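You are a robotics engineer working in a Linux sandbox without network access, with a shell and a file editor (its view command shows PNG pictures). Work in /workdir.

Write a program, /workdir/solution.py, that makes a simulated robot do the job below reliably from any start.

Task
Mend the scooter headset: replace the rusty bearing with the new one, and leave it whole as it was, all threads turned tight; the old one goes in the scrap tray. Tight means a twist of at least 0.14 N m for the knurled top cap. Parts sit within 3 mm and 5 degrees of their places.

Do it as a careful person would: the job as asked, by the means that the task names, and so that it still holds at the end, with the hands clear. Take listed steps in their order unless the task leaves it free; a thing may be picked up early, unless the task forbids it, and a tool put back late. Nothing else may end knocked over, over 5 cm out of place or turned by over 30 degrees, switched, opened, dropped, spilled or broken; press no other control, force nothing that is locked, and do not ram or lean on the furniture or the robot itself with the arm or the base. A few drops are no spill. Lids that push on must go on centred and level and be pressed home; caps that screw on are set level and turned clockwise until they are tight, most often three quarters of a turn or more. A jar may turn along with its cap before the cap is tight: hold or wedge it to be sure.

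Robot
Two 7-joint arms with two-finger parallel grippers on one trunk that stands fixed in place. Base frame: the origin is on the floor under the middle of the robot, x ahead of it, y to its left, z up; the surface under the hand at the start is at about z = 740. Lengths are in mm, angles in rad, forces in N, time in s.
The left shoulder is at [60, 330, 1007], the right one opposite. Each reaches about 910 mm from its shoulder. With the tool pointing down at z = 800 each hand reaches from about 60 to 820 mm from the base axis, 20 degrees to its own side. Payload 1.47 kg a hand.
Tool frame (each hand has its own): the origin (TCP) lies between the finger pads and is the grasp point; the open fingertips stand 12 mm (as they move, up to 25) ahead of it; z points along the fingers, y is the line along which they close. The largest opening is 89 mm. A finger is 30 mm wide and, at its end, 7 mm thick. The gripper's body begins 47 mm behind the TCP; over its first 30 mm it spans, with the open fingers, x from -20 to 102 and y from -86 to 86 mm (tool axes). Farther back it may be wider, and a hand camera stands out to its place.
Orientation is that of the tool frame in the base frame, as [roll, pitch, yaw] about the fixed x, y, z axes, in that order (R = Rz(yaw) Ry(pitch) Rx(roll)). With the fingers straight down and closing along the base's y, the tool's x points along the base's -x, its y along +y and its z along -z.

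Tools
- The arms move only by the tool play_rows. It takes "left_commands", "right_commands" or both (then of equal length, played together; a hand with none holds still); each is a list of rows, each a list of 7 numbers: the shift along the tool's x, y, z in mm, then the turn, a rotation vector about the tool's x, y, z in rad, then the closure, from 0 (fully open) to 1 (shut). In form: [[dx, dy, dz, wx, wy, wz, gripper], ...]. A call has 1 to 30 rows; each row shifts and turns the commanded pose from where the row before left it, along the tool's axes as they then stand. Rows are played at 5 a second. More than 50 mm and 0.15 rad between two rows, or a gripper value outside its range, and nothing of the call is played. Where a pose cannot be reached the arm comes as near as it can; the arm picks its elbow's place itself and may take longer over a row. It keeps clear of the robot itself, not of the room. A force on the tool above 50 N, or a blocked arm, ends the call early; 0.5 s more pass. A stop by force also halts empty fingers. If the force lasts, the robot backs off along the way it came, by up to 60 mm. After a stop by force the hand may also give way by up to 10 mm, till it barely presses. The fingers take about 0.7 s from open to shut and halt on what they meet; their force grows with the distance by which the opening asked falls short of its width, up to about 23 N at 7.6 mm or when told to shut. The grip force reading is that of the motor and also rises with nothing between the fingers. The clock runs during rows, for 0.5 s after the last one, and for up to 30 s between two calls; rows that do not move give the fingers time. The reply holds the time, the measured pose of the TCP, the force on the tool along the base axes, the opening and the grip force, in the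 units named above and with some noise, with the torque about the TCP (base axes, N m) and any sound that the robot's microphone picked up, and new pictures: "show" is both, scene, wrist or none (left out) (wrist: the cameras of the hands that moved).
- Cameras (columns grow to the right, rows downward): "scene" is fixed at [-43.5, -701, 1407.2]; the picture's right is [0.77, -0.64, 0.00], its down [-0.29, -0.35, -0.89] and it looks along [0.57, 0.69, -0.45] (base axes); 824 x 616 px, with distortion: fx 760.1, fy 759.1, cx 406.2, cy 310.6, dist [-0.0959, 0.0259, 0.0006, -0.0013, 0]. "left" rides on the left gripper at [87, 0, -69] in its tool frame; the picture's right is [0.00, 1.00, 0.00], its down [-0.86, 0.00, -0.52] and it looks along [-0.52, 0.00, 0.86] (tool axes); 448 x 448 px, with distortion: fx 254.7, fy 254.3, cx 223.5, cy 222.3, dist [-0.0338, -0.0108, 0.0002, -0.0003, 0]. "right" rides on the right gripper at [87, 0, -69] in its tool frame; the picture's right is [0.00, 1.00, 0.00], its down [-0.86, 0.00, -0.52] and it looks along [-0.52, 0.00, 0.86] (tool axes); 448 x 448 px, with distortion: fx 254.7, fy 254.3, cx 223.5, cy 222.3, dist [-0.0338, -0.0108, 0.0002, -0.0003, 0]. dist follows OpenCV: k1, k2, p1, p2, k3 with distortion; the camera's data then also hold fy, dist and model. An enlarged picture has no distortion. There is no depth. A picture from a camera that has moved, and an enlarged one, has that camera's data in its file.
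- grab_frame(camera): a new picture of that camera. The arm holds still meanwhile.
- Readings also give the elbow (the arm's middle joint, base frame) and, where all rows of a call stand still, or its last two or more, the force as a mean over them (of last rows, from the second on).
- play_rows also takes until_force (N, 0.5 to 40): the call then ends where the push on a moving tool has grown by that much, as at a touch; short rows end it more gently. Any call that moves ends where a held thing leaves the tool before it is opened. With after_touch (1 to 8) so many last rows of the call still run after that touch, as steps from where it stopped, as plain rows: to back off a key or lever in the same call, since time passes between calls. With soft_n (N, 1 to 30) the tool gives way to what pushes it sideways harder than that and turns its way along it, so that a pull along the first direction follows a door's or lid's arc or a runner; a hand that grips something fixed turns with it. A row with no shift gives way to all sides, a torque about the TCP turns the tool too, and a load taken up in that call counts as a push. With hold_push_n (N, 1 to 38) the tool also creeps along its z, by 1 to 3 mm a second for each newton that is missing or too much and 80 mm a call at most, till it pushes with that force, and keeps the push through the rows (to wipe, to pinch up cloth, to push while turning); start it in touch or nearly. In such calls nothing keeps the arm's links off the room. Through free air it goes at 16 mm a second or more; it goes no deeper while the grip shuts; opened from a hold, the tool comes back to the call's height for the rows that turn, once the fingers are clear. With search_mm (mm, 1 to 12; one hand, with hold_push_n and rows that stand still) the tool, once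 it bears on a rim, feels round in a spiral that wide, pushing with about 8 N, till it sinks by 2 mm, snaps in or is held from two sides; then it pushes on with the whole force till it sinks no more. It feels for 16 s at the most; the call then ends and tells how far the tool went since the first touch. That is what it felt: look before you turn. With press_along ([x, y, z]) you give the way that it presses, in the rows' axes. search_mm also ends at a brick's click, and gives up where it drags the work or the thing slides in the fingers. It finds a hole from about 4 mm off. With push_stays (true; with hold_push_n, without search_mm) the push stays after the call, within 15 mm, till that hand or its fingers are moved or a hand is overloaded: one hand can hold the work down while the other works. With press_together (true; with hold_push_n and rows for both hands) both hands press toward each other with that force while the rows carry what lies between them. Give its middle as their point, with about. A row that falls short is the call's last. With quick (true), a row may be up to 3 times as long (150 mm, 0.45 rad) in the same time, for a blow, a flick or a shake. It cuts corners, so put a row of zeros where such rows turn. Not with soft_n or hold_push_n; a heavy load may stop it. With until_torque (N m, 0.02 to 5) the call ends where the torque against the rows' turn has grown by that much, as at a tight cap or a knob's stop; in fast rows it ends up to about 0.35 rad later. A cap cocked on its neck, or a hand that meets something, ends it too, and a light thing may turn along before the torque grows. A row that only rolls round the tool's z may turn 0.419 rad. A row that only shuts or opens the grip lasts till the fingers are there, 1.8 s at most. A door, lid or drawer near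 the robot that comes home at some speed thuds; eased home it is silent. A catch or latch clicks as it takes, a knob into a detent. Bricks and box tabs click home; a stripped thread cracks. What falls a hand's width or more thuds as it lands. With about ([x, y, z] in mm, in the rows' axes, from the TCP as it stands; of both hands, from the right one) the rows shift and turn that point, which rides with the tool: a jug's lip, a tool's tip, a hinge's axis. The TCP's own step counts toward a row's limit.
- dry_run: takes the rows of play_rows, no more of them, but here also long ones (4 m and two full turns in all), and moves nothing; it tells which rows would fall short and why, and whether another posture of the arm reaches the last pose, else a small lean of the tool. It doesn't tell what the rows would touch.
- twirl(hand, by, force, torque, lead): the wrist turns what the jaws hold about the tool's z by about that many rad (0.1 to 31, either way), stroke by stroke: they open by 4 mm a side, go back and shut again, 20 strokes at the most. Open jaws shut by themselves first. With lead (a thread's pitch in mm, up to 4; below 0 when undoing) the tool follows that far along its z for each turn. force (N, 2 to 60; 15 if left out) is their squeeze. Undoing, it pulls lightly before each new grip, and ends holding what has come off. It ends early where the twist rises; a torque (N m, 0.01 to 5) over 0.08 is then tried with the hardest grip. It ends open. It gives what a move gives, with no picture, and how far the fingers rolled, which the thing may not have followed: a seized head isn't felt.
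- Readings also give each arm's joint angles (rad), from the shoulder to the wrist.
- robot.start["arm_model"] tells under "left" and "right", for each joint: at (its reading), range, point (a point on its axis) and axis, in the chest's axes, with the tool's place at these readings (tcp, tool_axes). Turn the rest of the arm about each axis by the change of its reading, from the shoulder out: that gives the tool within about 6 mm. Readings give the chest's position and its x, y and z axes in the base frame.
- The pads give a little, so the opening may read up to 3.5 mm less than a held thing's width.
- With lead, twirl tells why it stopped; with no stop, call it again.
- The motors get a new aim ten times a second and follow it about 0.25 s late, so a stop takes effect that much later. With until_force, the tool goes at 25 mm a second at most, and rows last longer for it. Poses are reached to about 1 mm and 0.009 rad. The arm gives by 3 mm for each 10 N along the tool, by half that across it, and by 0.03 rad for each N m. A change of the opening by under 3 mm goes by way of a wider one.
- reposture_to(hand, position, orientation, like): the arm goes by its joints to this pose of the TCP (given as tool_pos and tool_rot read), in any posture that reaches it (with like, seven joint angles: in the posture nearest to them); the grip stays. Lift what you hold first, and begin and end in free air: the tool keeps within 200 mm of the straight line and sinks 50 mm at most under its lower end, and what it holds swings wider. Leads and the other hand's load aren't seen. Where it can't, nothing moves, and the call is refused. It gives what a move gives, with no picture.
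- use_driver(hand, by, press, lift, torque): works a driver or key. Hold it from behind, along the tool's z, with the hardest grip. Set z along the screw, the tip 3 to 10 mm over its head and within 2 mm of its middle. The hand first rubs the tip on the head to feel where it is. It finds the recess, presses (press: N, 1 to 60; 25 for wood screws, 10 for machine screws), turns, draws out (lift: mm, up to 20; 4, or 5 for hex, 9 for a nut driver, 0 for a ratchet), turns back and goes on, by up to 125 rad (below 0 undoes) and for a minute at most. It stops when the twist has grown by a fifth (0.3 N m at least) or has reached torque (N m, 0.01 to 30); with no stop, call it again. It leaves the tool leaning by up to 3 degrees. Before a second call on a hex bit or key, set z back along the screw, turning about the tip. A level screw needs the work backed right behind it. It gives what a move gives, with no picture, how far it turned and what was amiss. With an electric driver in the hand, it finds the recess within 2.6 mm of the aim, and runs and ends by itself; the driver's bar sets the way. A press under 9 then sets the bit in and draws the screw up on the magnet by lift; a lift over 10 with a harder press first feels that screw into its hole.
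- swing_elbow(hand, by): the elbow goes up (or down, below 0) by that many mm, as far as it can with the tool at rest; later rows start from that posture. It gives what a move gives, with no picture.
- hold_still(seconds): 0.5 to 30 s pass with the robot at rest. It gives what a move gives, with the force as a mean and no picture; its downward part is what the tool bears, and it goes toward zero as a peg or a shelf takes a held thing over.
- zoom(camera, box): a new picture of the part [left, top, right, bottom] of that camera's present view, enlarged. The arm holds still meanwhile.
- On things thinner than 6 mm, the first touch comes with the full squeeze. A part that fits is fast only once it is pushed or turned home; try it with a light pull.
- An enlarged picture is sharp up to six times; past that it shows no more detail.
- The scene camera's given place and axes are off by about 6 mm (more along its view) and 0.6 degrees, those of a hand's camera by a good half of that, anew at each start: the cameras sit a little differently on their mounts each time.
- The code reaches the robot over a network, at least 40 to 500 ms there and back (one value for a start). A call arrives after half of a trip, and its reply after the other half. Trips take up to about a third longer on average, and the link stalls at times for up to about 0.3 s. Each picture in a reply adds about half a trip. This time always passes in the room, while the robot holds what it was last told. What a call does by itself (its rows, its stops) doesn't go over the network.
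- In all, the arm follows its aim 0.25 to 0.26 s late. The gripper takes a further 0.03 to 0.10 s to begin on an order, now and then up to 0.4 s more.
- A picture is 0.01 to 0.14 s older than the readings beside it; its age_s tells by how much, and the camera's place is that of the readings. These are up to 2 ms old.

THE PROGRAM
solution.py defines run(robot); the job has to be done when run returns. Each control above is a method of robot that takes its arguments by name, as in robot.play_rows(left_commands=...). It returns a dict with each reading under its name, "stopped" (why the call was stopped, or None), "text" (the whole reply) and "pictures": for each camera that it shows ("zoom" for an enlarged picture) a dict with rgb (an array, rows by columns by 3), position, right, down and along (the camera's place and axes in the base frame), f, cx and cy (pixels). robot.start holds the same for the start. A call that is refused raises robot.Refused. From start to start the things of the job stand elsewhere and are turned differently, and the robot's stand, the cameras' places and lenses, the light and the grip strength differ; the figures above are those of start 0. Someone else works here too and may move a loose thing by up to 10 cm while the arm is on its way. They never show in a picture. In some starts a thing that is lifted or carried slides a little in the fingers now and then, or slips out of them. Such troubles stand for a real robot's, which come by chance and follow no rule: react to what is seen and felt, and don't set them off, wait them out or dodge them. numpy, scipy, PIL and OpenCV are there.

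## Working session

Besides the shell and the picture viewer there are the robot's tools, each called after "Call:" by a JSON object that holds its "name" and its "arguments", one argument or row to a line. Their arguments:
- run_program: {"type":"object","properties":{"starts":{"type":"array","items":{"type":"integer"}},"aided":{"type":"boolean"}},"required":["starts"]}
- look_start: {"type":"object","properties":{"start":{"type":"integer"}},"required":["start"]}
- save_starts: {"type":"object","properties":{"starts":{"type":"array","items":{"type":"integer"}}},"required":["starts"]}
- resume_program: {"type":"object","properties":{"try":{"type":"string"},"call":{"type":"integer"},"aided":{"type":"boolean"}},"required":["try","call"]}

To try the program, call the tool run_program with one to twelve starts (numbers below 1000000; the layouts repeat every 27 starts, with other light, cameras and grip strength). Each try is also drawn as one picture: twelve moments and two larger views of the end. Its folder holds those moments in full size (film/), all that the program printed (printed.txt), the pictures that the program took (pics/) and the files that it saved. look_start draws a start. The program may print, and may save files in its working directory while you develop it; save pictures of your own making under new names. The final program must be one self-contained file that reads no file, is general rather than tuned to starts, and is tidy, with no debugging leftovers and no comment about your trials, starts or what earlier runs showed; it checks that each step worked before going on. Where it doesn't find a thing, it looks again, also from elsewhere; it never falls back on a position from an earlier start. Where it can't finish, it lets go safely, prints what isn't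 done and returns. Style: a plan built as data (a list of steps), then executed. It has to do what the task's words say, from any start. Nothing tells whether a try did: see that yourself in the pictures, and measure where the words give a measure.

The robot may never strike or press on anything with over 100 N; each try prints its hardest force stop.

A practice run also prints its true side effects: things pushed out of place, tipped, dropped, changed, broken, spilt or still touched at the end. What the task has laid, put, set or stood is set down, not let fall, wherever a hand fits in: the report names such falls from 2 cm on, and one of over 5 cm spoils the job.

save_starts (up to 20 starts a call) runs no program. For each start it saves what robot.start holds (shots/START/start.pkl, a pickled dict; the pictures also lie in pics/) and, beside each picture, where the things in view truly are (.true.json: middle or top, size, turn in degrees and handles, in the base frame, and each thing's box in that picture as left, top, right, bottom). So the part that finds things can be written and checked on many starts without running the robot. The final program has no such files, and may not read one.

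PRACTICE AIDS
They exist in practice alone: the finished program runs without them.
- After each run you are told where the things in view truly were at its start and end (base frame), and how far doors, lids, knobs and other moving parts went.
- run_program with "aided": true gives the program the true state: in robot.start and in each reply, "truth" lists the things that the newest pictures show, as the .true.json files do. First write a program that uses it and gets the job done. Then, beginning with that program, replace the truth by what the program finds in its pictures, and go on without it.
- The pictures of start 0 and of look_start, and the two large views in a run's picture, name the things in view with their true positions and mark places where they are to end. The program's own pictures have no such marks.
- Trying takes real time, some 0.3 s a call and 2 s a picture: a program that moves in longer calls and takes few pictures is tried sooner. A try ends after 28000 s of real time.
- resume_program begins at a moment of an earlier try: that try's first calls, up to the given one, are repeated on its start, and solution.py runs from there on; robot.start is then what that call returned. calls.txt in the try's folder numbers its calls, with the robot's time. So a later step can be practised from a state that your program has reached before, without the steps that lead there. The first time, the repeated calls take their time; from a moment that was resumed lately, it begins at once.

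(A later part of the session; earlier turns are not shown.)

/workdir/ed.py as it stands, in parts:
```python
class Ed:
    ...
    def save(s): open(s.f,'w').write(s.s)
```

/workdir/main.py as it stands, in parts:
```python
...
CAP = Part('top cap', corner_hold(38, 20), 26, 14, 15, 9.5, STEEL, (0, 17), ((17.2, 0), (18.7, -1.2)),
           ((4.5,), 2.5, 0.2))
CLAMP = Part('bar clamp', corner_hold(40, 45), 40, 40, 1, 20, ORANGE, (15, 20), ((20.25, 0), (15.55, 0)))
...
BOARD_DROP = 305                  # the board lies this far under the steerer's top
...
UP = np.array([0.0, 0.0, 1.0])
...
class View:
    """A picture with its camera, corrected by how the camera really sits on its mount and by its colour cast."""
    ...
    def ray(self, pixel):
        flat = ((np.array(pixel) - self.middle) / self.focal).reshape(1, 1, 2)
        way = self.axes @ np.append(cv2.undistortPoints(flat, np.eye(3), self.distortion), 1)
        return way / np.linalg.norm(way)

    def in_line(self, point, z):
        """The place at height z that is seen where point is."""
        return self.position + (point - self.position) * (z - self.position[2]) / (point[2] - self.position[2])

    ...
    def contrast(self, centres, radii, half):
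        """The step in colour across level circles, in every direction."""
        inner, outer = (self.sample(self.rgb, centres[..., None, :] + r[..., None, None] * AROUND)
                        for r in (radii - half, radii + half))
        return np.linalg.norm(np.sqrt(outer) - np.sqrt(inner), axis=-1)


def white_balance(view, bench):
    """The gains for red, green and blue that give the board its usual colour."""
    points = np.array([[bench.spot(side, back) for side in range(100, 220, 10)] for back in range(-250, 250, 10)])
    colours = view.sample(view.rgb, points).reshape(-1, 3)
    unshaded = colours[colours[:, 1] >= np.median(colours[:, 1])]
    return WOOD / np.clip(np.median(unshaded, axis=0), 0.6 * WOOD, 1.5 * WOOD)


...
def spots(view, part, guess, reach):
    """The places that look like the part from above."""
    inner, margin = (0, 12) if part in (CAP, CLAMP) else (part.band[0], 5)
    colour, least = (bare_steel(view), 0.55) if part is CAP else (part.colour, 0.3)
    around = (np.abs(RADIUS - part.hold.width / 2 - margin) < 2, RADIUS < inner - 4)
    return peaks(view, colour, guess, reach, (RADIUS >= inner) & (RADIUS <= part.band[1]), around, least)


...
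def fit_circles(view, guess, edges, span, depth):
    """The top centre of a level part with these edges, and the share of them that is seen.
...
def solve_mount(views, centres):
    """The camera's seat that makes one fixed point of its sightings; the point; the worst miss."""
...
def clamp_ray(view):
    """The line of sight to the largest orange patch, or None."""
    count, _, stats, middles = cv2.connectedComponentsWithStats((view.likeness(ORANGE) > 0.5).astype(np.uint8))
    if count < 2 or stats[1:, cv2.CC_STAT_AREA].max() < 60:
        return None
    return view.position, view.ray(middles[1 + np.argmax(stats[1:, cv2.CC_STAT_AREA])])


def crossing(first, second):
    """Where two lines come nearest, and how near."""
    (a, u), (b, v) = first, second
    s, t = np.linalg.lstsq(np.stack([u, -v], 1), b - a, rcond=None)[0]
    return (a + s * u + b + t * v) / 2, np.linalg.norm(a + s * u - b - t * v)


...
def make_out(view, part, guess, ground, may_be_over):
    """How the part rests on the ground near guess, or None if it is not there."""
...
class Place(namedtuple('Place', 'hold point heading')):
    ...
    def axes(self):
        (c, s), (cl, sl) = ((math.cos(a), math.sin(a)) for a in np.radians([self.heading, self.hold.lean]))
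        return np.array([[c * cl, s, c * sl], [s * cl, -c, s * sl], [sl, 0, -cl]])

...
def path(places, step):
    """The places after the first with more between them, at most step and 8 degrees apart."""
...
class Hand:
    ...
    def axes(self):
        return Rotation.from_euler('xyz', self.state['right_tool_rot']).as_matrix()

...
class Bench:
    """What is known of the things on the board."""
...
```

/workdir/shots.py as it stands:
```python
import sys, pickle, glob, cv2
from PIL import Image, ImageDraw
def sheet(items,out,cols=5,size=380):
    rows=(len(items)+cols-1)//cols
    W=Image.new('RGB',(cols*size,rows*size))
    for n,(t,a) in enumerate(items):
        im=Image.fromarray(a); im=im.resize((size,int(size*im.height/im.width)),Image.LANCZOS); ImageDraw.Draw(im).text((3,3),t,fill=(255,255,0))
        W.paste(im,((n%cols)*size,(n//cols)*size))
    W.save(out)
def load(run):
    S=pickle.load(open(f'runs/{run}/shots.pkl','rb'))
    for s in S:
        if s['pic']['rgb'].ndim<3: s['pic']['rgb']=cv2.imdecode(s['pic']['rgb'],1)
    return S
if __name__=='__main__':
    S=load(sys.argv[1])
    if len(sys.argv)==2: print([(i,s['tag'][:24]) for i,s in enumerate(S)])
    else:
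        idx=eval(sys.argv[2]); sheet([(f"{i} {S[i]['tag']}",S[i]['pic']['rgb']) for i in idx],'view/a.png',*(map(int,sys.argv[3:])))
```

```bash
cd /workdir && ls runs/035_start330 runs/035_start330/pics | head -150 | tr '\n' ' '; cat runs/035_start330/printed.txt | cut -c1-200 | head -30; cat lg.py mix.py
```

```text
runs/035_start330: calls.txt film film.png pics printed.txt solution.py  runs/035_start330/pics: 000_left.json 000_left.png 000_right.json 000_right.png 000_scene.json 000_scene.png 006_right.json 006_right.png 008_right.json 008_right.png 010_zoom.json 010_zoom.png 015_zoom.json 015_zoom.png 018_zoom.json 018_zoom.png 020_zoom.json 020_zoom.png 023_zoom.json 023_zoom.png 025_zoom.json 025_zoom.png 029_zoom.json 029_zoom.png 033_right.json 033_right.png 036_zoom.json 036_zoom.png 040_zoom.json 040_zoom.png 1000_zoom.json 1000_zoom.png 1018_zoom.json 1018_zoom.png 1038_zoom.json 1038_zoom.png 1055_zoom.json 1055_zoom.png 1075_zoom.json 1075_zoom.png 1094_zoom.json 1094_zoom.png 164_zoom.json 164_zoom.png 169_zoom.json 169_zoom.png 172_zoom.json 172_zoom.png 175_zoom.json 175_zoom.png 179_zoom.json 179_zoom.png 182_zoom.json 182_zoom.png 185_zoom.json 185_zoom.png 189_zoom.json 189_zoom.png 192_zoom.json 192_zoom.png 195_zoom.json 195_zoom.png 199_zoom.json 199_zoom.png 202_zoom.json 202_zoom.png 205_zoom.json 205_zoom.png 208_zoom.json 208_zoom.png 211_zoom.json 211_zoom.png 215_zoom.json 215_zoom.png 218_zoom.json 218_zoom.png 221_zoom.json 221_zoom.png 224_zoom.json 224_zoom.png 227_zoom.json 227_zoom.png 231_zoom.json 231_zoom.png 234_zoom.json 234_zoom.png 238_zoom.json 238_zoom.png 262_zoom.json 262_zoom.png 279_zoom.json 279_zoom.png 298_zoom.json 298_zoom.png 314_zoom.json 314_zoom.png 319_zoom.json 319_zoom.png 322_zoom.json 322_zoom.png 340_zoom.json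 340_zoom.png 359_zoom.json 359_zoom.png 378_zoom.json 378_zoom.png 396_zoom.json 396_zoom.png 414_zoom.json 414_zoom.png 432_zoom.json 432_zoom.png 449_zoom.json 449_zoom.png 466_zoom.json 466_zoom.png 484_zoom.json 484_zoom.png 502_zoom.json 502_zoom.png 522_zoom.json 522_zoom.png 543_zoom.json 543_zoom.png 561_zoom.json 561_zoom.png 581_zoom.json 581_zoom.png 598_zoom.json 598_zoom.png 616_zoom.json 616_zoom.png 634_zoom.json 634_zoom.png 651_zoom.json 651_zoom.png 667_zoom.json 667_zoom.png 685_zoom.json 685_zoom.png 704_zoom.json Stopped because the top cap cannot be taken up. Not done: unscrew the top cap and put it aside; measure the open headset; take off the bar clamp; take off the purple spacer; take off the gold spacer; 
import sys,re
run,a,b=sys.argv[1],int(sys.argv[2]),int(sys.argv[3]); on=False
for l in open(f'runs/{run}/log.txt'):
    m=re.match(r'(\d+) ',l)
    if m: on=a<=int(m.group(1))<=b
    if on:
        l=l.replace('np.float64','').replace("'until_force': ",'uf').replace("'until_torque': ",'ut').replace(' (right hand)','').replace('the force on the tool changed by as much as was asked','FORCE')
        l=re.sub(r"; the commanded pose now.*",'',l)
        if len(sys.argv)<5: l=re.sub(r' q\[[^]]*\]','',l)
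        print(l.rstrip()[:230].replace(', ',','))
import sys
from shots import load,sheet
# python3 mix.py cols size RUN:idx,idx RUN:call@...   (c123 = first picture at or after that call)
items=[]
for a in sys.argv[3:]:
    run,idx=a.split(':'); S=load(run if '_' in run else run.replace('s','_start'))
    for i in idx.split(','):
        i=next(k for k,s in enumerate(S) if s['n']>=int(i[1:])) if i[0]=='c' else int(i)
        items.append((f"{run} {i} c{S[i]['n']} {S[i]['tag'][:26]}",S[i]['pic']['rgb']))
sheet(items,'view/a.png',int(sys.argv[1]),int(sys.argv[2]))
```

```bash
cd /workdir && sed -n 150,250p runs/035_start330/calls.txt | cut -c1-160; python3 - <<'E'
from PIL import Image,ImageDraw
import glob
ns=[164,169,172,175,179,182,185,238,262,279,298,314,319,322,340,359,378,396,414,432]
W=256
im=Image.new('RGB',(5*W,4*W))
for i,n in enumerate(ns):
    p=Image.open(f'runs/035_start330/pics/{n:03d}_zoom.png').convert('RGB').resize((W,W))
    ImageDraw.Draw(p).text((3,3),str(n),fill=(255,0,255))
    im.paste(p,((i%5)*W,(i//5)*W))
im.save('view/a.png')
E
```

```text
150 298.2 s zoom
151 298.7 s dry_run
152 303.7 s play_rows
153 303.9 s zoom
154 304.5 s dry_run
155 310.6 s play_rows
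156 310.9 s zoom
157 311.4 s dry_run
158 316.7 s play_rows
159 317.0 s zoom
160 317.5 s dry_run
161 323.4 s play_rows
162 323.7 s zoom
163 324.2 s dry_run
164 361.4 s play_rows
165 361.7 s zoom
166 362.4 s dry_run
167 365.0 s play_rows
168 365.2 s zoom
169 365.9 s dry_run
170 369.8 s play_rows
171 370.1 s zoom
172 370.6 s dry_run
173 374.9 s play_rows
174 375.2 s zoom
175 376.1 s dry_run
176 380.5 s play_rows
177 380.7 s zoom
178 381.2 s dry_run
179 384.9 s play_rows
180 385.1 s zoom
181 385.6 s dry_run
182 388.6 s play_rows
183 388.8 s zoom
184 389.6 s dry_run
185 392.2 s play_rows
186 392.4 s zoom
187 392.9 s dry_run
188 395.2 s play_rows
189 395.5 s zoom
190 396.3 s dry_run
191 399.0 s play_rows
192 399.2 s zoom
193 399.7 s dry_run
194 402.5 s play_rows
195 402.7 s zoom
196 403.6 s dry_run
197 408.8 s play_rows
198 409.0 s zoom
199 409.9 s dry_run
200 417.4 s play_rows
201 419.6 s play_rows
202 419.8 s zoom
203 420.6 s dry_run
204 424.5 s play_rows
205 426.2 s play_rows
206 428.7 s play_rows
207 430.0 s play_rows
208 431.4 s play_rows
209 433.1 s play_rows
210 435.9 s play_rows
211 436.7 s dry_run
212 439.4 s play_rows
213 442.8 s play_rows
214 443.9 s play_rows
215 445.6 s play_rows
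216 447.5 s play_rows
217 447.8 s dry_run
218 451.8 s play_rows
219 455.1 s reposture_to
220 456.2 s play_rows
221 457.9 s play_rows
222 458.3 s dry_run
223 461.8 s play_rows
224 462.1 s zoom
225 462.8 s dry_run
226 465.1 s play_rows
227 466.9 s play_rows
228 469.4 s play_rows
229 471.1 s play_rows
230 473.8 s play_rows
231 474.6 s dry_run
232 477.1 s play_rows
233 481.3 s play_rows
234 482.5 s play_rows
235 484.0 s play_rows
236 485.9 s play_rows
237 487.6 s play_rows
238 488.1 s dry_run
239 490.8 s play_rows
240 491.0 s zoom
241 491.7 s dry_run
242 494.1 s play_rows
243 495.8 s play_rows
244 498.4 s play_rows
245 499.8 s play_rows
246 501.1 s play_rows
247 502.7 s play_rows
248 505.4 s play_rows
249 506.2 s dry_run
250 508.8 s play_rows
```

View /workdir/view/a.png

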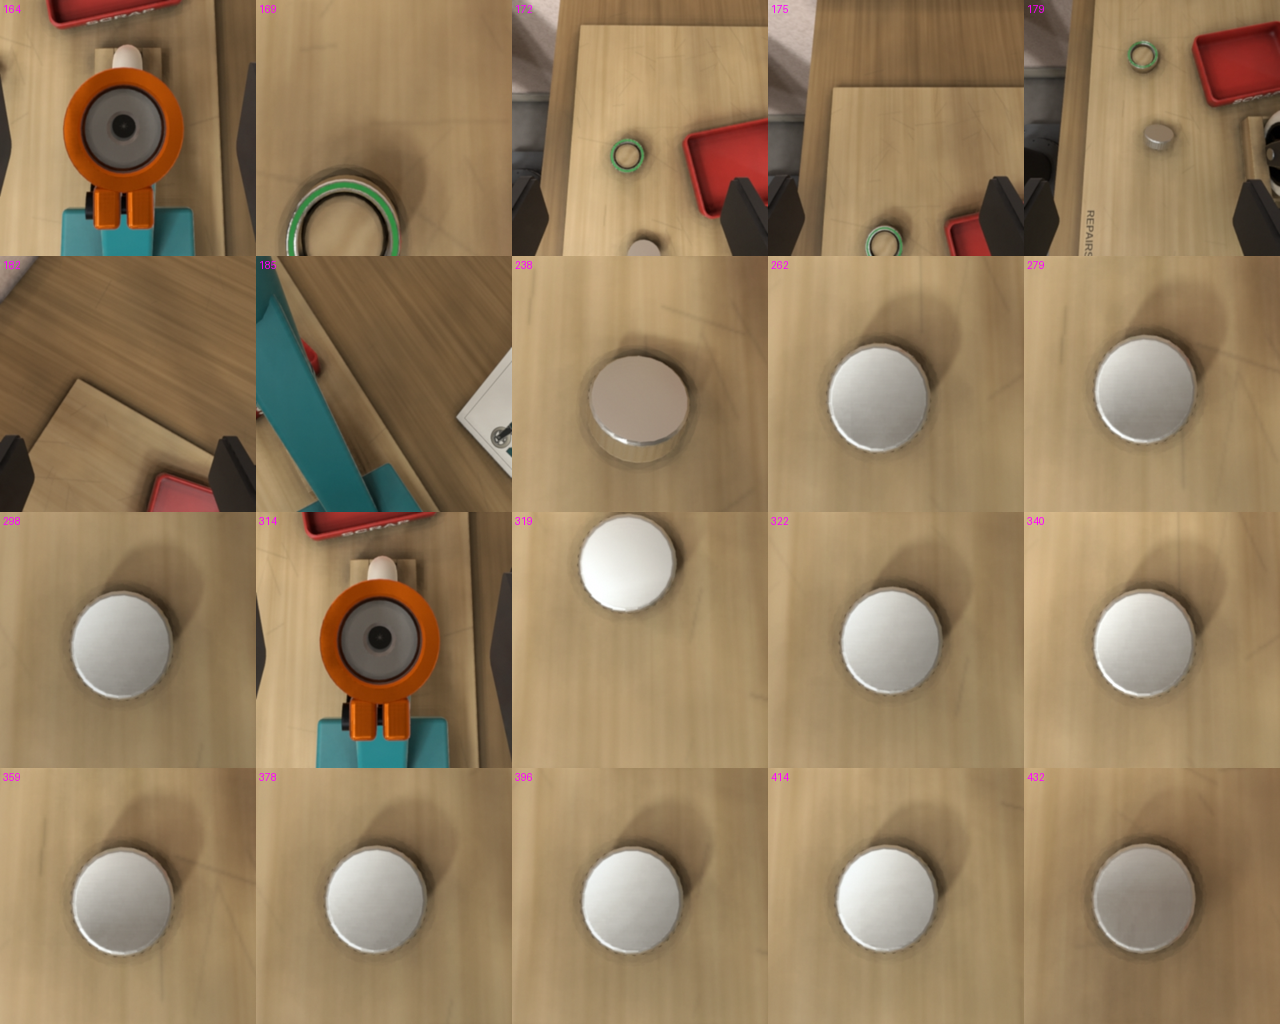

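```bash
cd /workdir && cat runs/035_start330/pics/262_zoom.json; echo; sed -n 100,150p runs/035_start330/calls.txt | tr '\n' ';'; echo; cat > t33.py <<'E'
import json,sys,glob,numpy as np
from PIL import Image
from main import *
run=sys.argv[1]
def pic(n,kind='zoom'):
    d=json.load(open(f'runs/{run}/pics/{n:03d}_{kind}.json')); d['rgb']=np.array(Image.open(f'runs/{run}/pics/{n:03d}_{kind}.png').convert('RGB')); return d
names=sorted((int(f.split('/')[-1].split('_')[0]),f.split('_')[-1][:-5]) for f in glob.glob(f'runs/{run}/pics/*.json'))
zs=[n for n,k in names if k=='zoom']; rs=[n for n,k in names if k=='right' and n>0 and n<zs[0]]
rays=[clamp_ray(View(pic(n,'right'))) for n in rs]
guess=crossing(rays[-1],rays[0])[0]+(CAP.seat+CLAMP.height/2-5)*UP
bal=white_balance(View(pic(rs[-1],'right')),Bench(guess-CAP.seat*UP))
v=View(pic(zs[0]),np.zeros(6),bal)
top,share=fit_circles(v,spots(v,CAP,guess,35)[0],CAP.edges,5,24)
print('guess',guess,'top',top,share,'bal',bal)
mount,centre=np.zeros(6),top
for span,depth in ((9,10),(2,4),(1,2)):
    views=[View(pic(n),mount,bal) for n in zs[1:6]]
    fits=[fit_circles(view,centre,CAP.edges,span,depth) for view in views]
    mount,centre,miss=solve_mount(views,[f[0] for f in fits])
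    print(np.round(mount,4),centre.round(2),round(miss,2),[round(f[1],2) for f in fits])
board=centre[2]-CAP.seat-BOARD_DROP
print('board',board)
for n in map(int,sys.argv[2:]):
    v=View(pic(n),mount,bal); g=v.in_line(v.position+v.axes[:,2],board+26)
    g=v.in_line(v.position+v.ray((224,224)),board+26)
    r=make_out(v,CAP,g,board,True)
    s=spots(v,CAP,g,30)
    print(n,r and (r.middle.round(1),r.axis.round(2),r.sure), [ (t.round(1),round(sh,2)) for t,sh in [fit_circles(v,s[0],CAP.edges,3,14)]] if s else None)
E
OMP_NUM_THREADS=1 python3 t33.py 035_start330 238 262 279 298 319 322 340 359 378 396 414 432 449 466 484 502
```

```text
{"position": [465.7, -20.3, 947.6], "right": [1.0, -0.0023, -0.0071], "down": [-0.0039, -0.9721, -0.2344], "along": [-0.0065, 0.2344, -0.9721], "f": 758.1, "cx": 205.4, "cy": -37.9, "age_s": 0.051}
100 201.1 s play_rows;101 205.5 s play_rows;102 207.2 s play_rows;103 208.4 s play_rows;104 210.1 s play_rows;105 214.6 s play_rows;106 215.9 s play_rows;107 217.7 s play_rows;108 222.1 s play_rows;109 223.7 s play_rows;110 224.8 s play_rows;111 226.4 s play_rows;112 230.9 s play_rows;113 232.3 s play_rows;114 233.8 s play_rows;115 238.1 s play_rows;116 239.7 s play_rows;117 240.8 s play_rows;118 242.4 s play_rows;119 247.0 s play_rows;120 248.3 s play_rows;121 249.7 s play_rows;122 251.4 s play_rows;123 255.8 s play_rows;124 259.1 s play_rows;125 259.4 s dry_run;126 263.1 s play_rows;127 263.8 s dry_run;128 266.0 s play_rows;129 267.4 s play_rows;130 269.1 s play_rows;131 271.7 s play_rows;132 272.0 s dry_run;133 275.9 s play_rows;134 276.2 s zoom;135 277.9 s play_rows;136 278.3 s dry_run;137 282.6 s play_rows;138 282.9 s zoom;139 283.4 s dry_run;140 285.9 s play_rows;141 286.1 s zoom;142 286.7 s dry_run;143 288.8 s play_rows;144 289.1 s zoom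;145 289.6 s dry_run;146 292.6 s play_rows;147 292.8 s zoom;148 293.4 s dry_run;149 297.9 s play_rows;150 298.2 s zoom;
guess [ 615.05074979  -45.90047712 1059.16430964] top [ 615.94026287  -36.55027855 1080.01861816] 0.5694444444444444 bal [0.89103    0.85166343 0.79731862]
[ 2.81530e+00  7.44500e-01  1.04122e+01 -1.00000e-03  2.00000e-04
  1.20000e-03] [ 619.65  -33.89 1070.13] 0.58 [0.58, 0.5, 0.47, 0.63, 0.56]
[ 2.2639e+00  4.8260e-01  9.1838e+00 -5.0000e-04  2.3000e-03 -4.0000e-03] [ 619.58  -33.89 1071.2 ] 0.85 [0.65, 0.42, 0.47, 0.67, 0.76]
[ 2.80640e+00  8.73800e-01  1.08062e+01 -7.00000e-04  5.00000e-04
  1.00000e-03] [ 619.56  -33.93 1070.12] 0.52 [0.63, 0.53, 0.51, 0.63, 0.56]
board 750.1214112104547
238 (array([480.3,   2. , 767.8]), array([0.  , 0.66, 0.75]), False) [(array([479.9,   5.7, 764.3]), 0.35)]
262 (array([464.9, -38.3, 769.1]), array([0., 0., 1.]), np.False_) [(array([464.8, -39.1, 770.2]), 0.82)]
279 (array([467.9,  25.1, 769.1]), array([0., 0., 1.]), np.False_) [(array([467.8,  24.5, 769.8]), 0.81)]
298 (array([467. , -93. , 769.1]), array([0., 0., 1.]), np.False_) [(array([466.9, -93.6, 770.3]), 0.79)]
319 (array([ 467.4, -125.8,  769.1]), array([0., 0., 1.]), np.False_) [(array([ 467.2, -125.2,  769.8]), 0.62)]
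322 (array([ 466.9, -124.7,  769.1]), array([0., 0., 1.]), np.False_) [(array([ 466.8, -125.2,  770.2]), 0.8)]
340 (array([468.4, -32.9, 769.1]), array([0., 0., 1.]), np.False_) [(array([468.3, -33.5, 770.1]), 0.83)]
359 (array([467.4,  25.3, 769.1]), array([0., 0., 1.]), np.False_) [(array([467.3,  24.7, 769.9]), 0.8)]
378 (array([468.3, -93. , 769.1]), array([0., 0., 1.]), np.False_) [(array([468.2, -93.5, 770.3]), 0.81)]
396 (array([ 466.4, -154.2,  769.1]), array([0., 0., 1.]), np.False_) [(array([ 466.3, -154.8,  770.1]), 0.75)]
414 (array([ 467. , -214.4,  769.1]), array([0., 0., 1.]), np.False_) [(array([ 466.8, -215. ,  770.1]), 0.74)]
432 (array([466.1, 208.5, 769.1]), array([0., 0., 1.]), np.False_) [(array([465.9, 208. , 770.7]), 0.75)]
449 (array([ 466.2, -274.4,  769.1]), array([0., 0., 1.]), np.False_) [(array([ 466.1, -274.9,  770.1]), 0.77)]
466 (array([ 467.7, -332.4,  769.1]), array([0., 0., 1.]), np.False_) [(array([ 467.6, -333. ,  770.2]), 0.69)]
484 (array([ 467. , -392.2,  769.1]), array([0., 0., 1.]), np.False_) [(array([ 467. , -392.9,  769.7]), 0.74)]
502 (array([467.6, -33.2, 769.1]), array([0., 0., 1.]), np.False_) [(array([467.5, -33.7, 770.3]), 0.78)]
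```

```bash
cd /workdir && cat > t34.py <<'E'
import json,sys,glob,pickle,os,numpy as np
from PIL import Image
from main import *
def work(run):
    def pic(n,kind='zoom'):
        d=json.load(open(f'{run}/pics/{n:03d}_{kind}.json')); d['rgb']=np.array(Image.open(f'{run}/pics/{n:03d}_{kind}.png').convert('RGB')); return d
    names=sorted((int(f.split('/')[-1].split('_')[0]),f.split('_')[-1][:-5]) for f in glob.glob(f'{run}/pics/*.json'))
    zs=[n for n,k in names if k=='zoom']
    if len(zs)<15: return None
    rs=[n for n,k in names if k=='right' and n>0 and n<zs[0]]
    if len(rs)<2: return None
    rays=[clamp_ray(View(pic(n,'right'))) for n in rs]
    guess=crossing(rays[-1],rays[0])[0]+(CAP.seat+CLAMP.height/2-5)*UP
    bal=white_balance(View(pic(rs[-1],'right')),Bench(guess-CAP.seat*UP))
    v=View(pic(zs[0]),np.zeros(6),bal)
    top,share=fit_circles(v,spots(v,CAP,guess,35)[0],CAP.edges,5,24)
    P1=[pic(n) for n in zs[1:6]]
    pos1=np.array([p['position'] for p in P1])
    allpos=np.array([json.load(open(f'{run}/pics/{n:03d}_zoom.json'))['position'] for n in zs])
    for i in range(6,len(zs)-5):
        d=allpos[i:i+5]-pos1
        if np.abs(d[:,:2]).max()<15 and np.abs(d[:,2]+14).max()<14 and d[:,2].mean()<-5: break
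    else: i=None
    return dict(run=run,bal=bal,top=top,cap=P1,clamp=None if i is None else [pic(n) for n in zs[i:i+5]])
out=[]
for run in sorted(glob.glob('runs/0*_start*')):
    if int(run[5:8])<21: continue
    try: r=work(run)
    except Exception as e: print(run,'ERR',e); continue
    if r: out.append(r)
seen=set(); keep=[]
for r in out[::-1]:
    s=r['run'].split('start')[1]
    if s not in seen: seen.add(s); keep.append(r)
pickle.dump(keep,open('calib.pkl','wb')); print(len(out),len(keep),sum(r['clamp'] is not None for r in keep))
E
OMP_NUM_THREADS=1 python3 t34.py
cat > t35.py <<'E'
import pickle,numpy as np
from main import *
def cal(pics,part,mount,centre,bal):
    for span,depth in ((9,10),(2,4),(1,2)):
        views=[View(p,mount,bal) for p in pics]
        fits=[fit_circles(view,centre,part.edges,span,depth) for view in views]
        mount,centre,miss=solve_mount(views,[f[0] for f in fits])
    return mount,centre,miss,min(f[1] for f in fits)
for r in pickle.load(open('calib.pkl','rb')):
    m,c,miss,sh=cal(r['cap'],CAP,np.zeros(6),r['top'],r['bal'])
    s=f"{r['run'][5:]:14} cap m{m[:3].round(1)} z {c[2]:.1f} miss {miss:.2f} sh {sh:.2f}"
    if r['clamp']:
        m2,c2,miss,sh=cal(r['clamp'],CLAMP,m,c-14*UP,r['bal'])
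        s+=f" | clamp m{m2[:3].round(1)} z {c2[2]+14:.1f} miss {miss:.2f} sh {sh:.2f} dz {m[2]-m2[2]:.1f}"
    print(s)
E
OMP_NUM_THREADS=1 python3 t35.py
```

```text
106 85 82
035_start335   cap m[ 0.9  2.6 12.4] z 1071.5 miss 0.57 sh 0.59
035_start334   cap m[3.2 0.9 0.7] z 1071.2 miss 0.23 sh 0.53 | clamp m[ 3.1  0.6 -0.9] z 1071.6 miss 0.18 sh 0.68 dz 1.6
035_start333   cap m[-0.   1.7 -4.2] z 1071.1 miss 0.27 sh 0.52 | clamp m[ 0.1  1.2 -7.2] z 1072.1 miss 0.20 sh 0.63 dz 3.0
035_start332   cap m[-5.1 -1.4  7.3] z 1072.6 miss 0.17 sh 0.61 | clamp m[-5.1 -1.5  6.4] z 1072.0 miss 0.29 sh 0.65 dz 0.9
035_start331   cap m[-0.5  2.5  7.6] z 1071.2 miss 0.31 sh 0.60 | clamp m[-0.7  2.3  5.5] z 1071.9 miss 0.14 sh 0.61 dz 2.2
035_start330   cap m[ 2.8  0.9 10.8] z 1070.1 miss 0.52 sh 0.51
035_start329   cap m[-0.3  2.4  5.2] z 1071.9 miss 0.18 sh 0.59 | clamp m[-0.4  2.1  3.7] z 1072.1 miss 0.18 sh 0.65 dz 1.5
035_start328   cap m[1.  4.4 1.6] z 1070.6 miss 0.50 sh 0.54 | clamp m[ 0.4  3.4 -3.3] z 1072.1 miss 0.48 sh 0.53 dz 4.9
035_start327   cap m[-0.1 -0.2 -0.5] z 1071.5 miss 0.28 sh 0.57 | clamp m[-0.4 -0.4 -2.7] z 1071.9 miss 0.19 sh 0.66 dz 2.2
035_start326   cap m[-2.3  0.3  1.4] z 1071.3 miss 0.23 sh 0.59 | clamp m[-2.7 -0.1 -0.6] z 1071.5 miss 0.32 sh 0.60 dz 1.9
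035_start325   cap m[ 1.1 -2.2  7.2] z 1071.7 miss 0.12 sh 0.62 | clamp m[ 1.3 -2.5  5.8] z 1071.4 miss 0.12 sh 0.69 dz 1.4
035_start324   cap m[-1.2 -3.6  4.7] z 1071.7 miss 0.23 sh 0.49 | clamp m[-1.1 -3.9  3.1] z 1071.5 miss 0.10 sh 0.63 dz 1.6
034_start142   cap m[1.5 3.7 4.4] z 1070.7 miss 0.58 sh 0.47 | clamp m[ 0.5  2.6 -0.1] z 1071.1 miss 0.45 sh 0.47 dz 4.6
034_start141   cap m[0.1 1.3 2.8] z 1071.8 miss 0.24 sh 0.62 | clamp m[-0.4  1.1  0.9] z 1072.1 miss 0.17 sh 0.69 dz 1.9
034_start140   cap m[-0.8  4.2 -0.1] z 1071.0 miss 0.64 sh 0.57 | clamp m[-1.6  3.4 -3.6] z 1071.5 miss 0.15 sh 0.54 dz 3.5
034_start139   cap m[ 2.  -2.6  4.1] z 1071.8 miss 0.13 sh 0.53 | clamp m[ 1.8 -2.8  2.6] z 1072.1 miss 0.15 sh 0.67 dz 1.6
034_start138   cap m[-0.4 -0.8 -1.4] z 1071.4 miss 0.25 sh 0.55 | clamp m[-0.7 -1.  -3. ] z 1071.6 miss 0.06 sh 0.63 dz 1.6
034_start135   cap m[ 0.4  1.1 -0.2] z 1070.9 miss 0.28 sh 0.51 | clamp m[ 0.1  0.8 -3.5] z 1072.1 miss 0.16 sh 0.44 dz 3.3
033_start317   cap m[2.7 1.4 1.9] z 1071.7 miss 0.22 sh 0.58 | clamp m[ 2.7  1.1 -0.2] z 1072.0 miss 0.09 sh 0.52 dz 2.2
033_start137   cap m[0.5 1.7 4.6] z 1071.8 miss 0.20 sh 0.57 | clamp m[0.5 1.5 2.5] z 1071.8 miss 0.17 sh 0.68 dz 2.2
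033_start136   cap m[ 4.5 -1.  -5.2] z 1071.2 miss 0.17 sh 0.58 | clamp m[ 4.8 -1.4 -7.3] z 1071.8 miss 0.10 sh 0.73 dz 2.1
033_start134   cap m[ 2.2  2.  10.3] z 1070.6 miss 1.06 sh 0.58 | clamp m[2.3 1.2 6.1] z 1071.8 miss 0.09 sh 0.69 dz 4.3
033_start132   cap m[-3.4  2.5  0.5] z 1071.8 miss 0.21 sh 0.59 | clamp m[-3.8  2.3 -1.2] z 1072.0 miss 0.12 sh 0.55 dz 1.7
033_start130   cap m[-2.8 -0.6  0.5] z 1072.0 miss 0.28 sh 0.61 | clamp m[-2.6 -0.8 -1. ] z 1072.1 miss 0.21 sh 0.69 dz 1.6
032_start133   cap m[-0.8 -3.4  2.2] z 1071.9 miss 0.16 sh 0.49 | clamp m[-0.8 -4.1  0.1] z 1071.8 miss 0.17 sh 0.68 dz 2.1
032_start131   cap m[ 0.4  2.2 -0. ] z 1070.7 miss 0.44 sh 0.53 | clamp m[ 0.2  1.9 -2.8] z 1071.6 miss 0.16 sh 0.60 dz 2.8
031_start323   cap m[1.8 0.4 7.6] z 1070.7 miss 0.83 sh 0.55 | clamp m[ 1.6 -0.5  3. ] z 1072.0 miss 0.10 sh 0.60 dz 4.5
031_start322   cap m[ 1.9 -1.2 -3.6] z 1071.0 miss 0.47 sh 0.49 | clamp m[ 0.6 -1.9 -7.3] z 1071.8 miss 0.10 sh 0.62 dz 3.7
031_start321   cap m[6.3 3.1 7.2] z 1071.0 miss 0.72 sh 0.60 | clamp m[5.7 2.4 3.7] z 1071.6 miss 0.17 sh 0.74 dz 3.5
031_start320   cap m[ 0.6 -1.1 -0.4] z 1071.3 miss 0.15 sh 0.54 | clamp m[ 0.6 -1.5 -2.9] z 1071.9 miss 0.19 sh 0.63 dz 2.4
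031_start319   cap m[ 0.2 -1.1  0.7] z 1071.4 miss 0.22 sh 0.60 | clamp m[-0.  -1.4 -1.1] z 1071.8 miss 0.13 sh 0.59 dz 1.8
031_start318   cap m[ 2.9 -2.7  3.5] z 1071.3 miss 0.07 sh 0.54 | clamp m[ 3.  -3.2  1.3] z 1071.9 miss 0.10 sh 0.67 dz 2.2
031_start316   cap m[ 2.5  0.6 -0.9] z 1071.2 miss 0.68 sh 0.51 | clamp m[ 2.  -0.3 -5.1] z 1072.1 miss 0.30 sh 0.43 dz 4.2
031_start315   cap m[0.4 1.8 0.1] z 1071.5 miss 0.33 sh 0.61 | clamp m[ 0.1  1.6 -2.3] z 1072.2 miss 0.15 sh 0.67 dz 2.5
031_start314   cap m[ 0.9 -2.3  3.6] z 1071.5 miss 0.14 sh 0.57 | clamp m[ 0.5 -3.3  0.2] z 1072.2 miss 0.55 sh 0.53 dz 3.4
031_start311   cap m[-1.8  2.5  2.7] z 1071.4 miss 0.24 sh 0.65 | clamp m[-1.9  2.2  1.5] z 1071.3 miss 0.22 sh 0.72 dz 1.3
031_start310   cap m[ 1.1 -1.1  2.8] z 1071.6 miss 0.22 sh 0.58 | clamp m[ 0.8 -1.4  1. ] z 1072.0 miss 0.16 sh 0.64 dz 1.8
027_start313   cap m[ 0.6 -0.6  3.5] z 1071.6 miss 0.22 sh 0.52 | clamp m[ 0.5 -0.9  2.2] z 1071.7 miss 0.05 sh 0.69 dz 1.2
027_start312   cap m[ 2.  -2.3 -6.7] z 1071.2 miss 0.21 sh 0.44 | clamp m[ 2.1 -2.9 -9.1] z 1071.8 miss 0.19 sh 0.62 dz 2.4
027_start309   cap m[-1.1  2.8 -2.1] z 1071.3 miss 0.35 sh 0.58 | clamp m[-0.9  2.2 -4. ] z 1071.0 miss 0.42 sh 0.49 dz 1.9
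027_start308   cap m[ 3.5 -0.4  1.3] z 1071.0 miss 0.62 sh 0.51 | clamp m[ 3.  -1.4 -3. ] z 1072.0 miss 0.12 sh 0.58 dz 4.3
027_start307   cap m[-1.2  0.1  4.1] z 1071.6 miss 0.15 sh 0.54 | clamp m[-1.3 -0.2  1.9] z 1071.6 miss 0.15 sh 0.67 dz 2.1
027_start306   cap m[-1.1  0.9 -1.2] z 1071.9 miss 0.16 sh 0.44 | clamp m[-1.2  0.4 -3. ] z 1071.6 miss 0.23 sh 0.64 dz 1.8
027_start305   cap m[-1.5 -0.7  1.7] z 1071.7 miss 0.27 sh 0.53 | clamp m[-1.7 -1.   0.3] z 1071.7 miss 0.17 sh 0.67 dz 1.4
027_start304   cap m[ -3.3   0.2 -11.4] z 1070.8 miss 0.12 sh 0.52
027_start303   cap m[2.2 0.4 0.9] z 1071.7 miss 0.41 sh 0.61 | clamp m[ 1.9  0.  -0.8] z 1071.7 miss 0.11 sh 0.70 dz 1.7
027_start302   cap m[4.  3.3 6.6] z 1070.7 miss 0.70 sh 0.50 | clamp m[3.2 2.5 3. ] z 1071.8 miss 0.24 sh 0.60 dz 3.6
026_start123   cap m[-2.6 -2.7  1.1] z 1071.6 miss 0.26 sh 0.57 | clamp m[-2.8 -2.9 -0.7] z 1072.0 miss 0.12 sh 0.63 dz 1.8
026_start122   cap m[3.5 0.6 3.5] z 1071.4 miss 0.31 sh 0.56 | clamp m[ 3.2 -0.1  0.2] z 1072.1 miss 0.55 sh 0.51 dz 3.3
026_start121   cap m[2.  0.1 0.6] z 1071.8 miss 0.22 sh 0.53 | clamp m[ 2.  -0.5 -1. ] z 1071.5 miss 0.10 sh 0.68 dz 1.6
026_start120   cap m[-1.9 -0.3  2.5] z 1071.6 miss 0.22 sh 0.59 | clamp m[-2.  -0.6  0.6] z 1071.8 miss 0.07 sh 0.65 dz 1.9
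026_start119   cap m[2.4 2.9 7. ] z 1070.2 miss 0.73 sh 0.54 | clamp m[1.9 2.  3.2] z 1071.4 miss 0.04 sh 0.58 dz 3.9
026_start118   cap m[-0.5  4.   1.9] z 1070.3 miss 0.88 sh 0.58 | clamp m[-0.8  3.2 -2.7] z 1071.8 miss 0.18 sh 0.63 dz 4.6
026_start117   cap m[-0.8 -0.1 -6.7] z 1071.5 miss 0.17 sh 0.44 | clamp m[-0.9 -0.6 -8.9] z 1071.8 miss 0.09 sh 0.64 dz 2.1
026_start116   cap m[ 0.3  0.  -5.5] z 1071.2 miss 0.19 sh 0.53 | clamp m[-0.1 -0.4 -7.8] z 1071.6 miss 0.13 sh 0.65 dz 2.3
026_start115   cap m[-0.8  2.6  2.9] z 1071.4 miss 0.11 sh 0.53 | clamp m[-1.2  2.4  0.1] z 1071.9 miss 0.18 sh 0.60 dz 2.8
026_start114   cap m[2.  1.1 8.4] z 1070.8 miss 0.73 sh 0.54 | clamp m[1.1 0.1 4.8] z 1071.6 miss 0.19 sh 0.63 dz 3.5
026_start113   cap m[-0.6 -1.9 -3.8] z 1071.8 miss 0.26 sh 0.53 | clamp m[-0.8 -2.4 -5.3] z 1071.4 miss 0.21 sh 0.50 dz 1.5
026_start112   cap m[-0.6 -0.5  1.6] z 1071.3 miss 0.43 sh 0.57 | clamp m[-0.8 -0.7 -0.6] z 1071.6 miss 0.22 sh 0.63 dz 2.1
025_start301   cap m[-1.6 -0.2 -1.2] z 1071.7 miss 0.21 sh 0.58 | clamp m[-2.  -0.6 -3.3] z 1071.9 miss 0.08 sh 0.73 dz 2.0
025_start300   cap m[2.1 1.8 4.9] z 1071.2 miss 0.36 sh 0.62 | clamp m[1.3 1.5 2.2] z 1072.2 miss 0.13 sh 0.65 dz 2.7
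024_start111   cap m[ 2.2  1.8 -0.5] z 1071.4 miss 0.13 sh 0.53 | clamp m[ 1.8  1.5 -3. ] z 1071.9 miss 0.17 sh 0.63 dz 2.5
024_start110   cap m[ 0.4 -0.4  7.2] z 1071.4 miss 0.75 sh 0.55 | clamp m[ 0.  -1.1  3.6] z 1072.4 miss 0.15 sh 0.57 dz 3.6
024_start109   cap m[ 1.9 -1.8  1.6] z 1071.6 miss 0.16 sh 0.59 | clamp m[ 1.8 -2.4 -0.7] z 1072.0 miss 0.20 sh 0.64 dz 2.3
024_start108   cap m[ 4.4 -1.9  9.2] z 1071.6 miss 0.94 sh 0.56 | clamp m[ 4.5 -3.   6. ] z 1071.7 miss 0.17 sh 0.56 dz 3.1
024_start107   cap m[0.2 2.1 2.4] z 1071.7 miss 0.12 sh 0.62 | clamp m[0.1 1.5 0.3] z 1071.8 miss 0.14 sh 0.61 dz 2.2
024_start106   cap m[1.1 1.2 6.5] z 1071.3 miss 0.20 sh 0.67 | clamp m[0.8 0.9 4.7] z 1071.7 miss 0.07 sh 0.60 dz 1.9
024_start105   cap m[-1.4 -0.3  4.4] z 1071.6 miss 0.19 sh 0.65 | clamp m[-1.9 -0.4  2.7] z 1071.7 miss 0.19 sh 0.75 dz 1.6
024_start104   cap m[-1.3 -0.8  3.5] z 1071.5 miss 0.22 sh 0.61 | clamp m[-1.7 -1.2  2.1] z 1071.3 miss 0.10 sh 0.71 dz 1.4
024_start103   cap m[-0.5 -1.3 -5.2] z 1071.4 miss 0.22 sh 0.58 | clamp m[-0.7 -1.5 -7.7] z 1072.2 miss 0.13 sh 0.59 dz 2.5
024_start102   cap m[-1.  -0.   0.1] z 1071.4 miss 0.39 sh 0.54 | clamp m[-1.2 -0.2 -0.8] z 1070.7 miss 0.12 sh 0.62 dz 1.0
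024_start101   cap m[ 2.   0.2 -0.5] z 1071.2 miss 0.24 sh 0.54 | clamp m[ 2.  -0.3 -3.2] z 1072.1 miss 0.17 sh 0.63 dz 2.7
024_start100   cap m[-1.4  3.4  3. ] z 1071.3 miss 0.59 sh 0.54 | clamp m[-2.2  2.6 -0.6] z 1072.1 miss 0.14 sh 0.60 dz 3.6
023_start211   cap m[0.9 0.9 4.8] z 1071.6 miss 0.35 sh 0.65 | clamp m[1.  0.6 2.6] z 1072.2 miss 0.06 sh 0.56 dz 2.2
023_start210   cap m[-1.4  2.2  9.2] z 1071.7 miss 0.35 sh 0.62 | clamp m[-1.5  1.6  7.2] z 1071.7 miss 0.16 sh 0.52 dz 1.9
023_start209   cap m[ 1.7  0.7 10.6] z 1071.5 miss 0.75 sh 0.44 | clamp m[ 1.3 -0.4  6.5] z 1071.9 miss 0.13 sh 0.53 dz 4.1
023_start208   cap m[0.7 0.6 5. ] z 1070.6 miss 0.61 sh 0.54 | clamp m[-0.  -0.3  0.8] z 1071.5 miss 0.17 sh 0.62 dz 4.2
023_start207   cap m[-1.5 -2.8  3.5] z 1071.1 miss 0.30 sh 0.58 | clamp m[-1.9 -3.2  1.4] z 1071.9 miss 0.09 sh 0.64 dz 2.1
023_start206   cap m[-0.1  3.9  8.1] z 1070.2 miss 0.55 sh 0.53 | clamp m[-0.7  3.1  3.1] z 1072.0 miss 0.06 sh 0.60 dz 5.0
023_start205   cap m[ 2.5 -0.8  2.9] z 1071.4 miss 0.35 sh 0.59 | clamp m[ 2.3 -1.2  0.7] z 1071.7 miss 0.15 sh 0.58 dz 2.2
023_start204   cap m[ 1.7 -1.8 -0.8] z 1071.4 miss 0.29 sh 0.60 | clamp m[ 1.4 -2.3 -3.6] z 1071.8 miss 0.11 sh 0.49 dz 2.7
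023_start203   cap m[-1.7 -0.5  7.7] z 1071.4 miss 0.25 sh 0.56 | clamp m[-2.1 -1.   5.5] z 1071.8 miss 0.15 sh 0.69 dz 2.1
023_start202   cap m[0.1 0.8 8.4] z 1072.2 miss 0.27 sh 0.63 | clamp m[-0.1  0.7  7.6] z 1072.0 miss 0.12 sh 0.67 dz 0.8
023_start201   cap m[ 2.5 -1.4  9. ] z 1071.5 miss 0.13 sh 0.60 | clamp m[ 2.5 -1.7  7.3] z 1071.2 miss 0.07 sh 0.63 dz 1.7
023_start200   cap m[3.1 1.8 2.5] z 1070.6 miss 0.67 sh 0.51 | clamp m[ 2.8  0.5 -2.6] z 1071.8 miss 0.14 sh 0.62 dz 5.1
```

```bash
cd /workdir && cat > t36.py <<'E'
import pickle,sys,os,numpy as np
from main import *
def cal(pics,edges,mount,centre,bal):
    for span,depth in ((9,10),(2,4),(1,2)):
        views=[View(p,mount,bal) for p in pics]
        fits=[fit_circles(view,centre,edges,span,depth) for view in views]
        mount,centre,miss=solve_mount(views,[f[0] for f in fits])
    return mount,centre,miss,min(f[1] for f in fits)
R=[r for r in pickle.load(open('calib.pkl','rb')) if r['clamp']][:40]
if not os.path.exists('calib_ref.pkl'):
    ref=[]
    for r in R:
        m,c,miss,sh=cal(r['cap'],CAP.edges,np.zeros(6),r['top'],r['bal'])
        ref.append(cal(r['clamp'],CLAMP.edges,m,c-14*UP,r['bal']))
    pickle.dump(ref,open('calib_ref.pkl','wb'))
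ref=pickle.load(open('calib_ref.pkl','rb'))
if sys.argv[1]=='profile':
    offs=np.arange(15.5,20.01,0.15)
    for h in (0,):
        print('    ',' '.join(f'{o:4.1f}' for o in offs))
        for r,(m,c,_,_) in list(zip(R,ref))[:30]:
            v=View(r['cap'][0],m,r['bal'])
            print(r['run'][-4:],' '.join(f'{100*x:4.0f}' for x in np.minimum(v.contrast(c+(14+h)*UP,offs,0.25),0.2).mean(-1)))
else:
  for e in sys.argv[1:]:
    edges=eval(e); out=[]
    for r,(m2,c2,_,_) in zip(R,ref):
        m,c,miss,sh=cal(r['cap'],edges,np.zeros(6),r['top'],r['bal'])
        out.append((m[2]-m2[2],c[2]-c2[2]-14,np.hypot(*(c-c2)[:2]),miss,sh))
    o=np.array(out); print(e,'mean',o.mean(0).round(2),'min',o.min(0).round(2),'max',o.max(0).round(2),flush=True)
E
time OMP_NUM_THREADS=1 python3 t36.py profile
```

```text
     15.5 15.7 15.8 16.0 16.1 16.2 16.4 16.6 16.7 16.9 17.0 17.2 17.3 17.5 17.6 17.8 17.9 18.1 18.2 18.4 18.5 18.7 18.8 19.0 19.1 19.3 19.4 19.6 19.7 19.9 20.0
t334    1    1    1    1    3    4    5    5    4    4    5    6    6    7    8   10   11   12   13   12   13   13   14   12   10    9    8    6    5    4    4
t333    1    1    1    1    1    1    2    3    4    5    5    8   10    9    8    8    9   11   14   15   15   13   13   12   11    9    8    7    4    3    2
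t332    1    1    1    1    1    2    3    5    6    7    6    5    6    6    6    5    6    9   11   11   11   12   12   11   10    8    7    5    4    3    3
t331    1    1    1    1    1    1    1    1    4    7    9   10   10    8    6    9   11   10    8    9   13   17   17   15   11    9    7    5    3    3    2
t329    1    1    1    1    1    2    3    4    5    4    4    6    8    8    8    6    9   11   12   12   13   12   11   11   10    8    9    7    5    3    3
t328    1    1    1    1    1    2    3    5    6    6    6    6    6    6    6    6    9   12   13   11   13   15   14   10    9    9    8    6    5    4    3
t327    1    1    1    1    1    1    2    4    5    7    9   10    8    8    8    8    9   10   10   10   12   14   16   15   12    8    5    3    3    3    3
t326    1    1    1    2    3    5    6    6    5    5    6    7    7    7    9   10   10   11   12   12   13   14   13   11   11   10    9    7    5    4    3
t325    1    1    2    3    4    4    4    3    3    4    4    4    4    6    8   10   12   12   11   10   10   11   11   11    9    9    8    8    6    5    5
t324    1    1    1    1    1    1    1    1    3    6    8    8    9    8    7    8    9    8    7    9   12   16   18   15   11    8    7    5    3    3    2
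t142    1    1    1    1    1    1    1    1    3    6    7    7    9   10    7    8   11   11    9    8    9   12   16   17   14   10    8    6    4    3    2
t141    1    1    1    1    1    3    4    5    5    4    4    5    7    8    9    8    9   11   12   12   14   14   14   12   11   10   10    8    5    3    3
t140    1    1    1    1    2    3    4    3    3    2    3    6    9   10   11   11   11   10   10    9    9    8    7    7    8    8    8    7    6    6    5
t139    1    1    1    1    1    1    1    1    4    8   10   10   11   10    8   10   10    9    8   10   13   17   17   12   11    9    6    3    3    3    2
t138    1    1    1    1    1    1    2    4    5    5    5    8   10    9    7    7    7   10   14   16   14   14   12   11    9    9    7    5    3    3    2
t135    0    0    1    1    2    3    4    3    2    4    5    6    8   10   10    9    9    8   10   10   10    9    8    8    9    9    8    7    6    4    3
t317    1    1    0    1    1    1    1    1    3    7   10   10    9    8    7    8   10    9    8    9   15   17   17   13   11    8    5    3    3    3    3
t137    1    1    1    1    1    1    3    5    7    7    6    7    8    8    7    6    7    9   12   15   15   15   15   13   10    8    6    5    4    4    4
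t136    1    1    1    1    1    1    1    2    4    8   11   11    8    9    9    8    8    8   10   14   18   19   15   13   11    9    6    3    3    3    2
t134    1    1    1    1    1    1    1    2    3    5    7    8    8    8    8    8    7    8   11   13   14   14   14   14   11    8    8    7    5    3    3
t132    1    1    1    2    3    4    4    4    3    3    4    4    4    5    7    8   10    9   10   10   11   10   10    9    9    8    7    6    6    4    3
t130    1    1    1    1    1    1    1    3    6    8   10   10    7    7    7    9   10   10   10   11   12   17   17   16   10    7    4    3    2    2    2
t133    1    1    1    1    1    1    2    3    5    7    7    7    7    7    7    6    6    7   11   15   17   16   14   12   12   12    8    5    4    3    3
t131    1    1    1    1    1    1    1    2    4    6    7    6    7    9   10   10    9   10   12   11   11   12   13   12    9    7    7    6    4    3    2
t323    1    1    1    1    1    1    2    4    6    7    7    6    7    7    6    7    7    9   11   14   15   13   15   16   11    7    5    4    3    3    3
t322    1    1    1    1    1    1    1    3    5    9   10    9    7    7    8    8    7    7   10   13   15   15   16   16   11    7    5    3    3    3    3
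t321    1    1    1    1    1    1    1    3    4    6    6    8   10   10   10    9    8   11   13   14   14   12   13   13   11    9    9    8    6    3    3
t320    0    0    1    1    1    2    4    5    4    5    7    8   10   12   12   11    9    8    9   10   10   10   11   11   10    9    6    5    3    3    3
t319    1    1    1    1    1    1    2    3    5    5    6    9   10    9   10   10   10    9    8    8   10   13   14   13   11    8    6    5    3    3    2
t318    0    0    1    1    1    1    3    5    5    5    8   10   11   11   10   10   10    8    8    9   11   13   13   12   11    8    6    4    3    3    3
real	2m26.062s
user	2m9.574s
sys	0m20.886s
```

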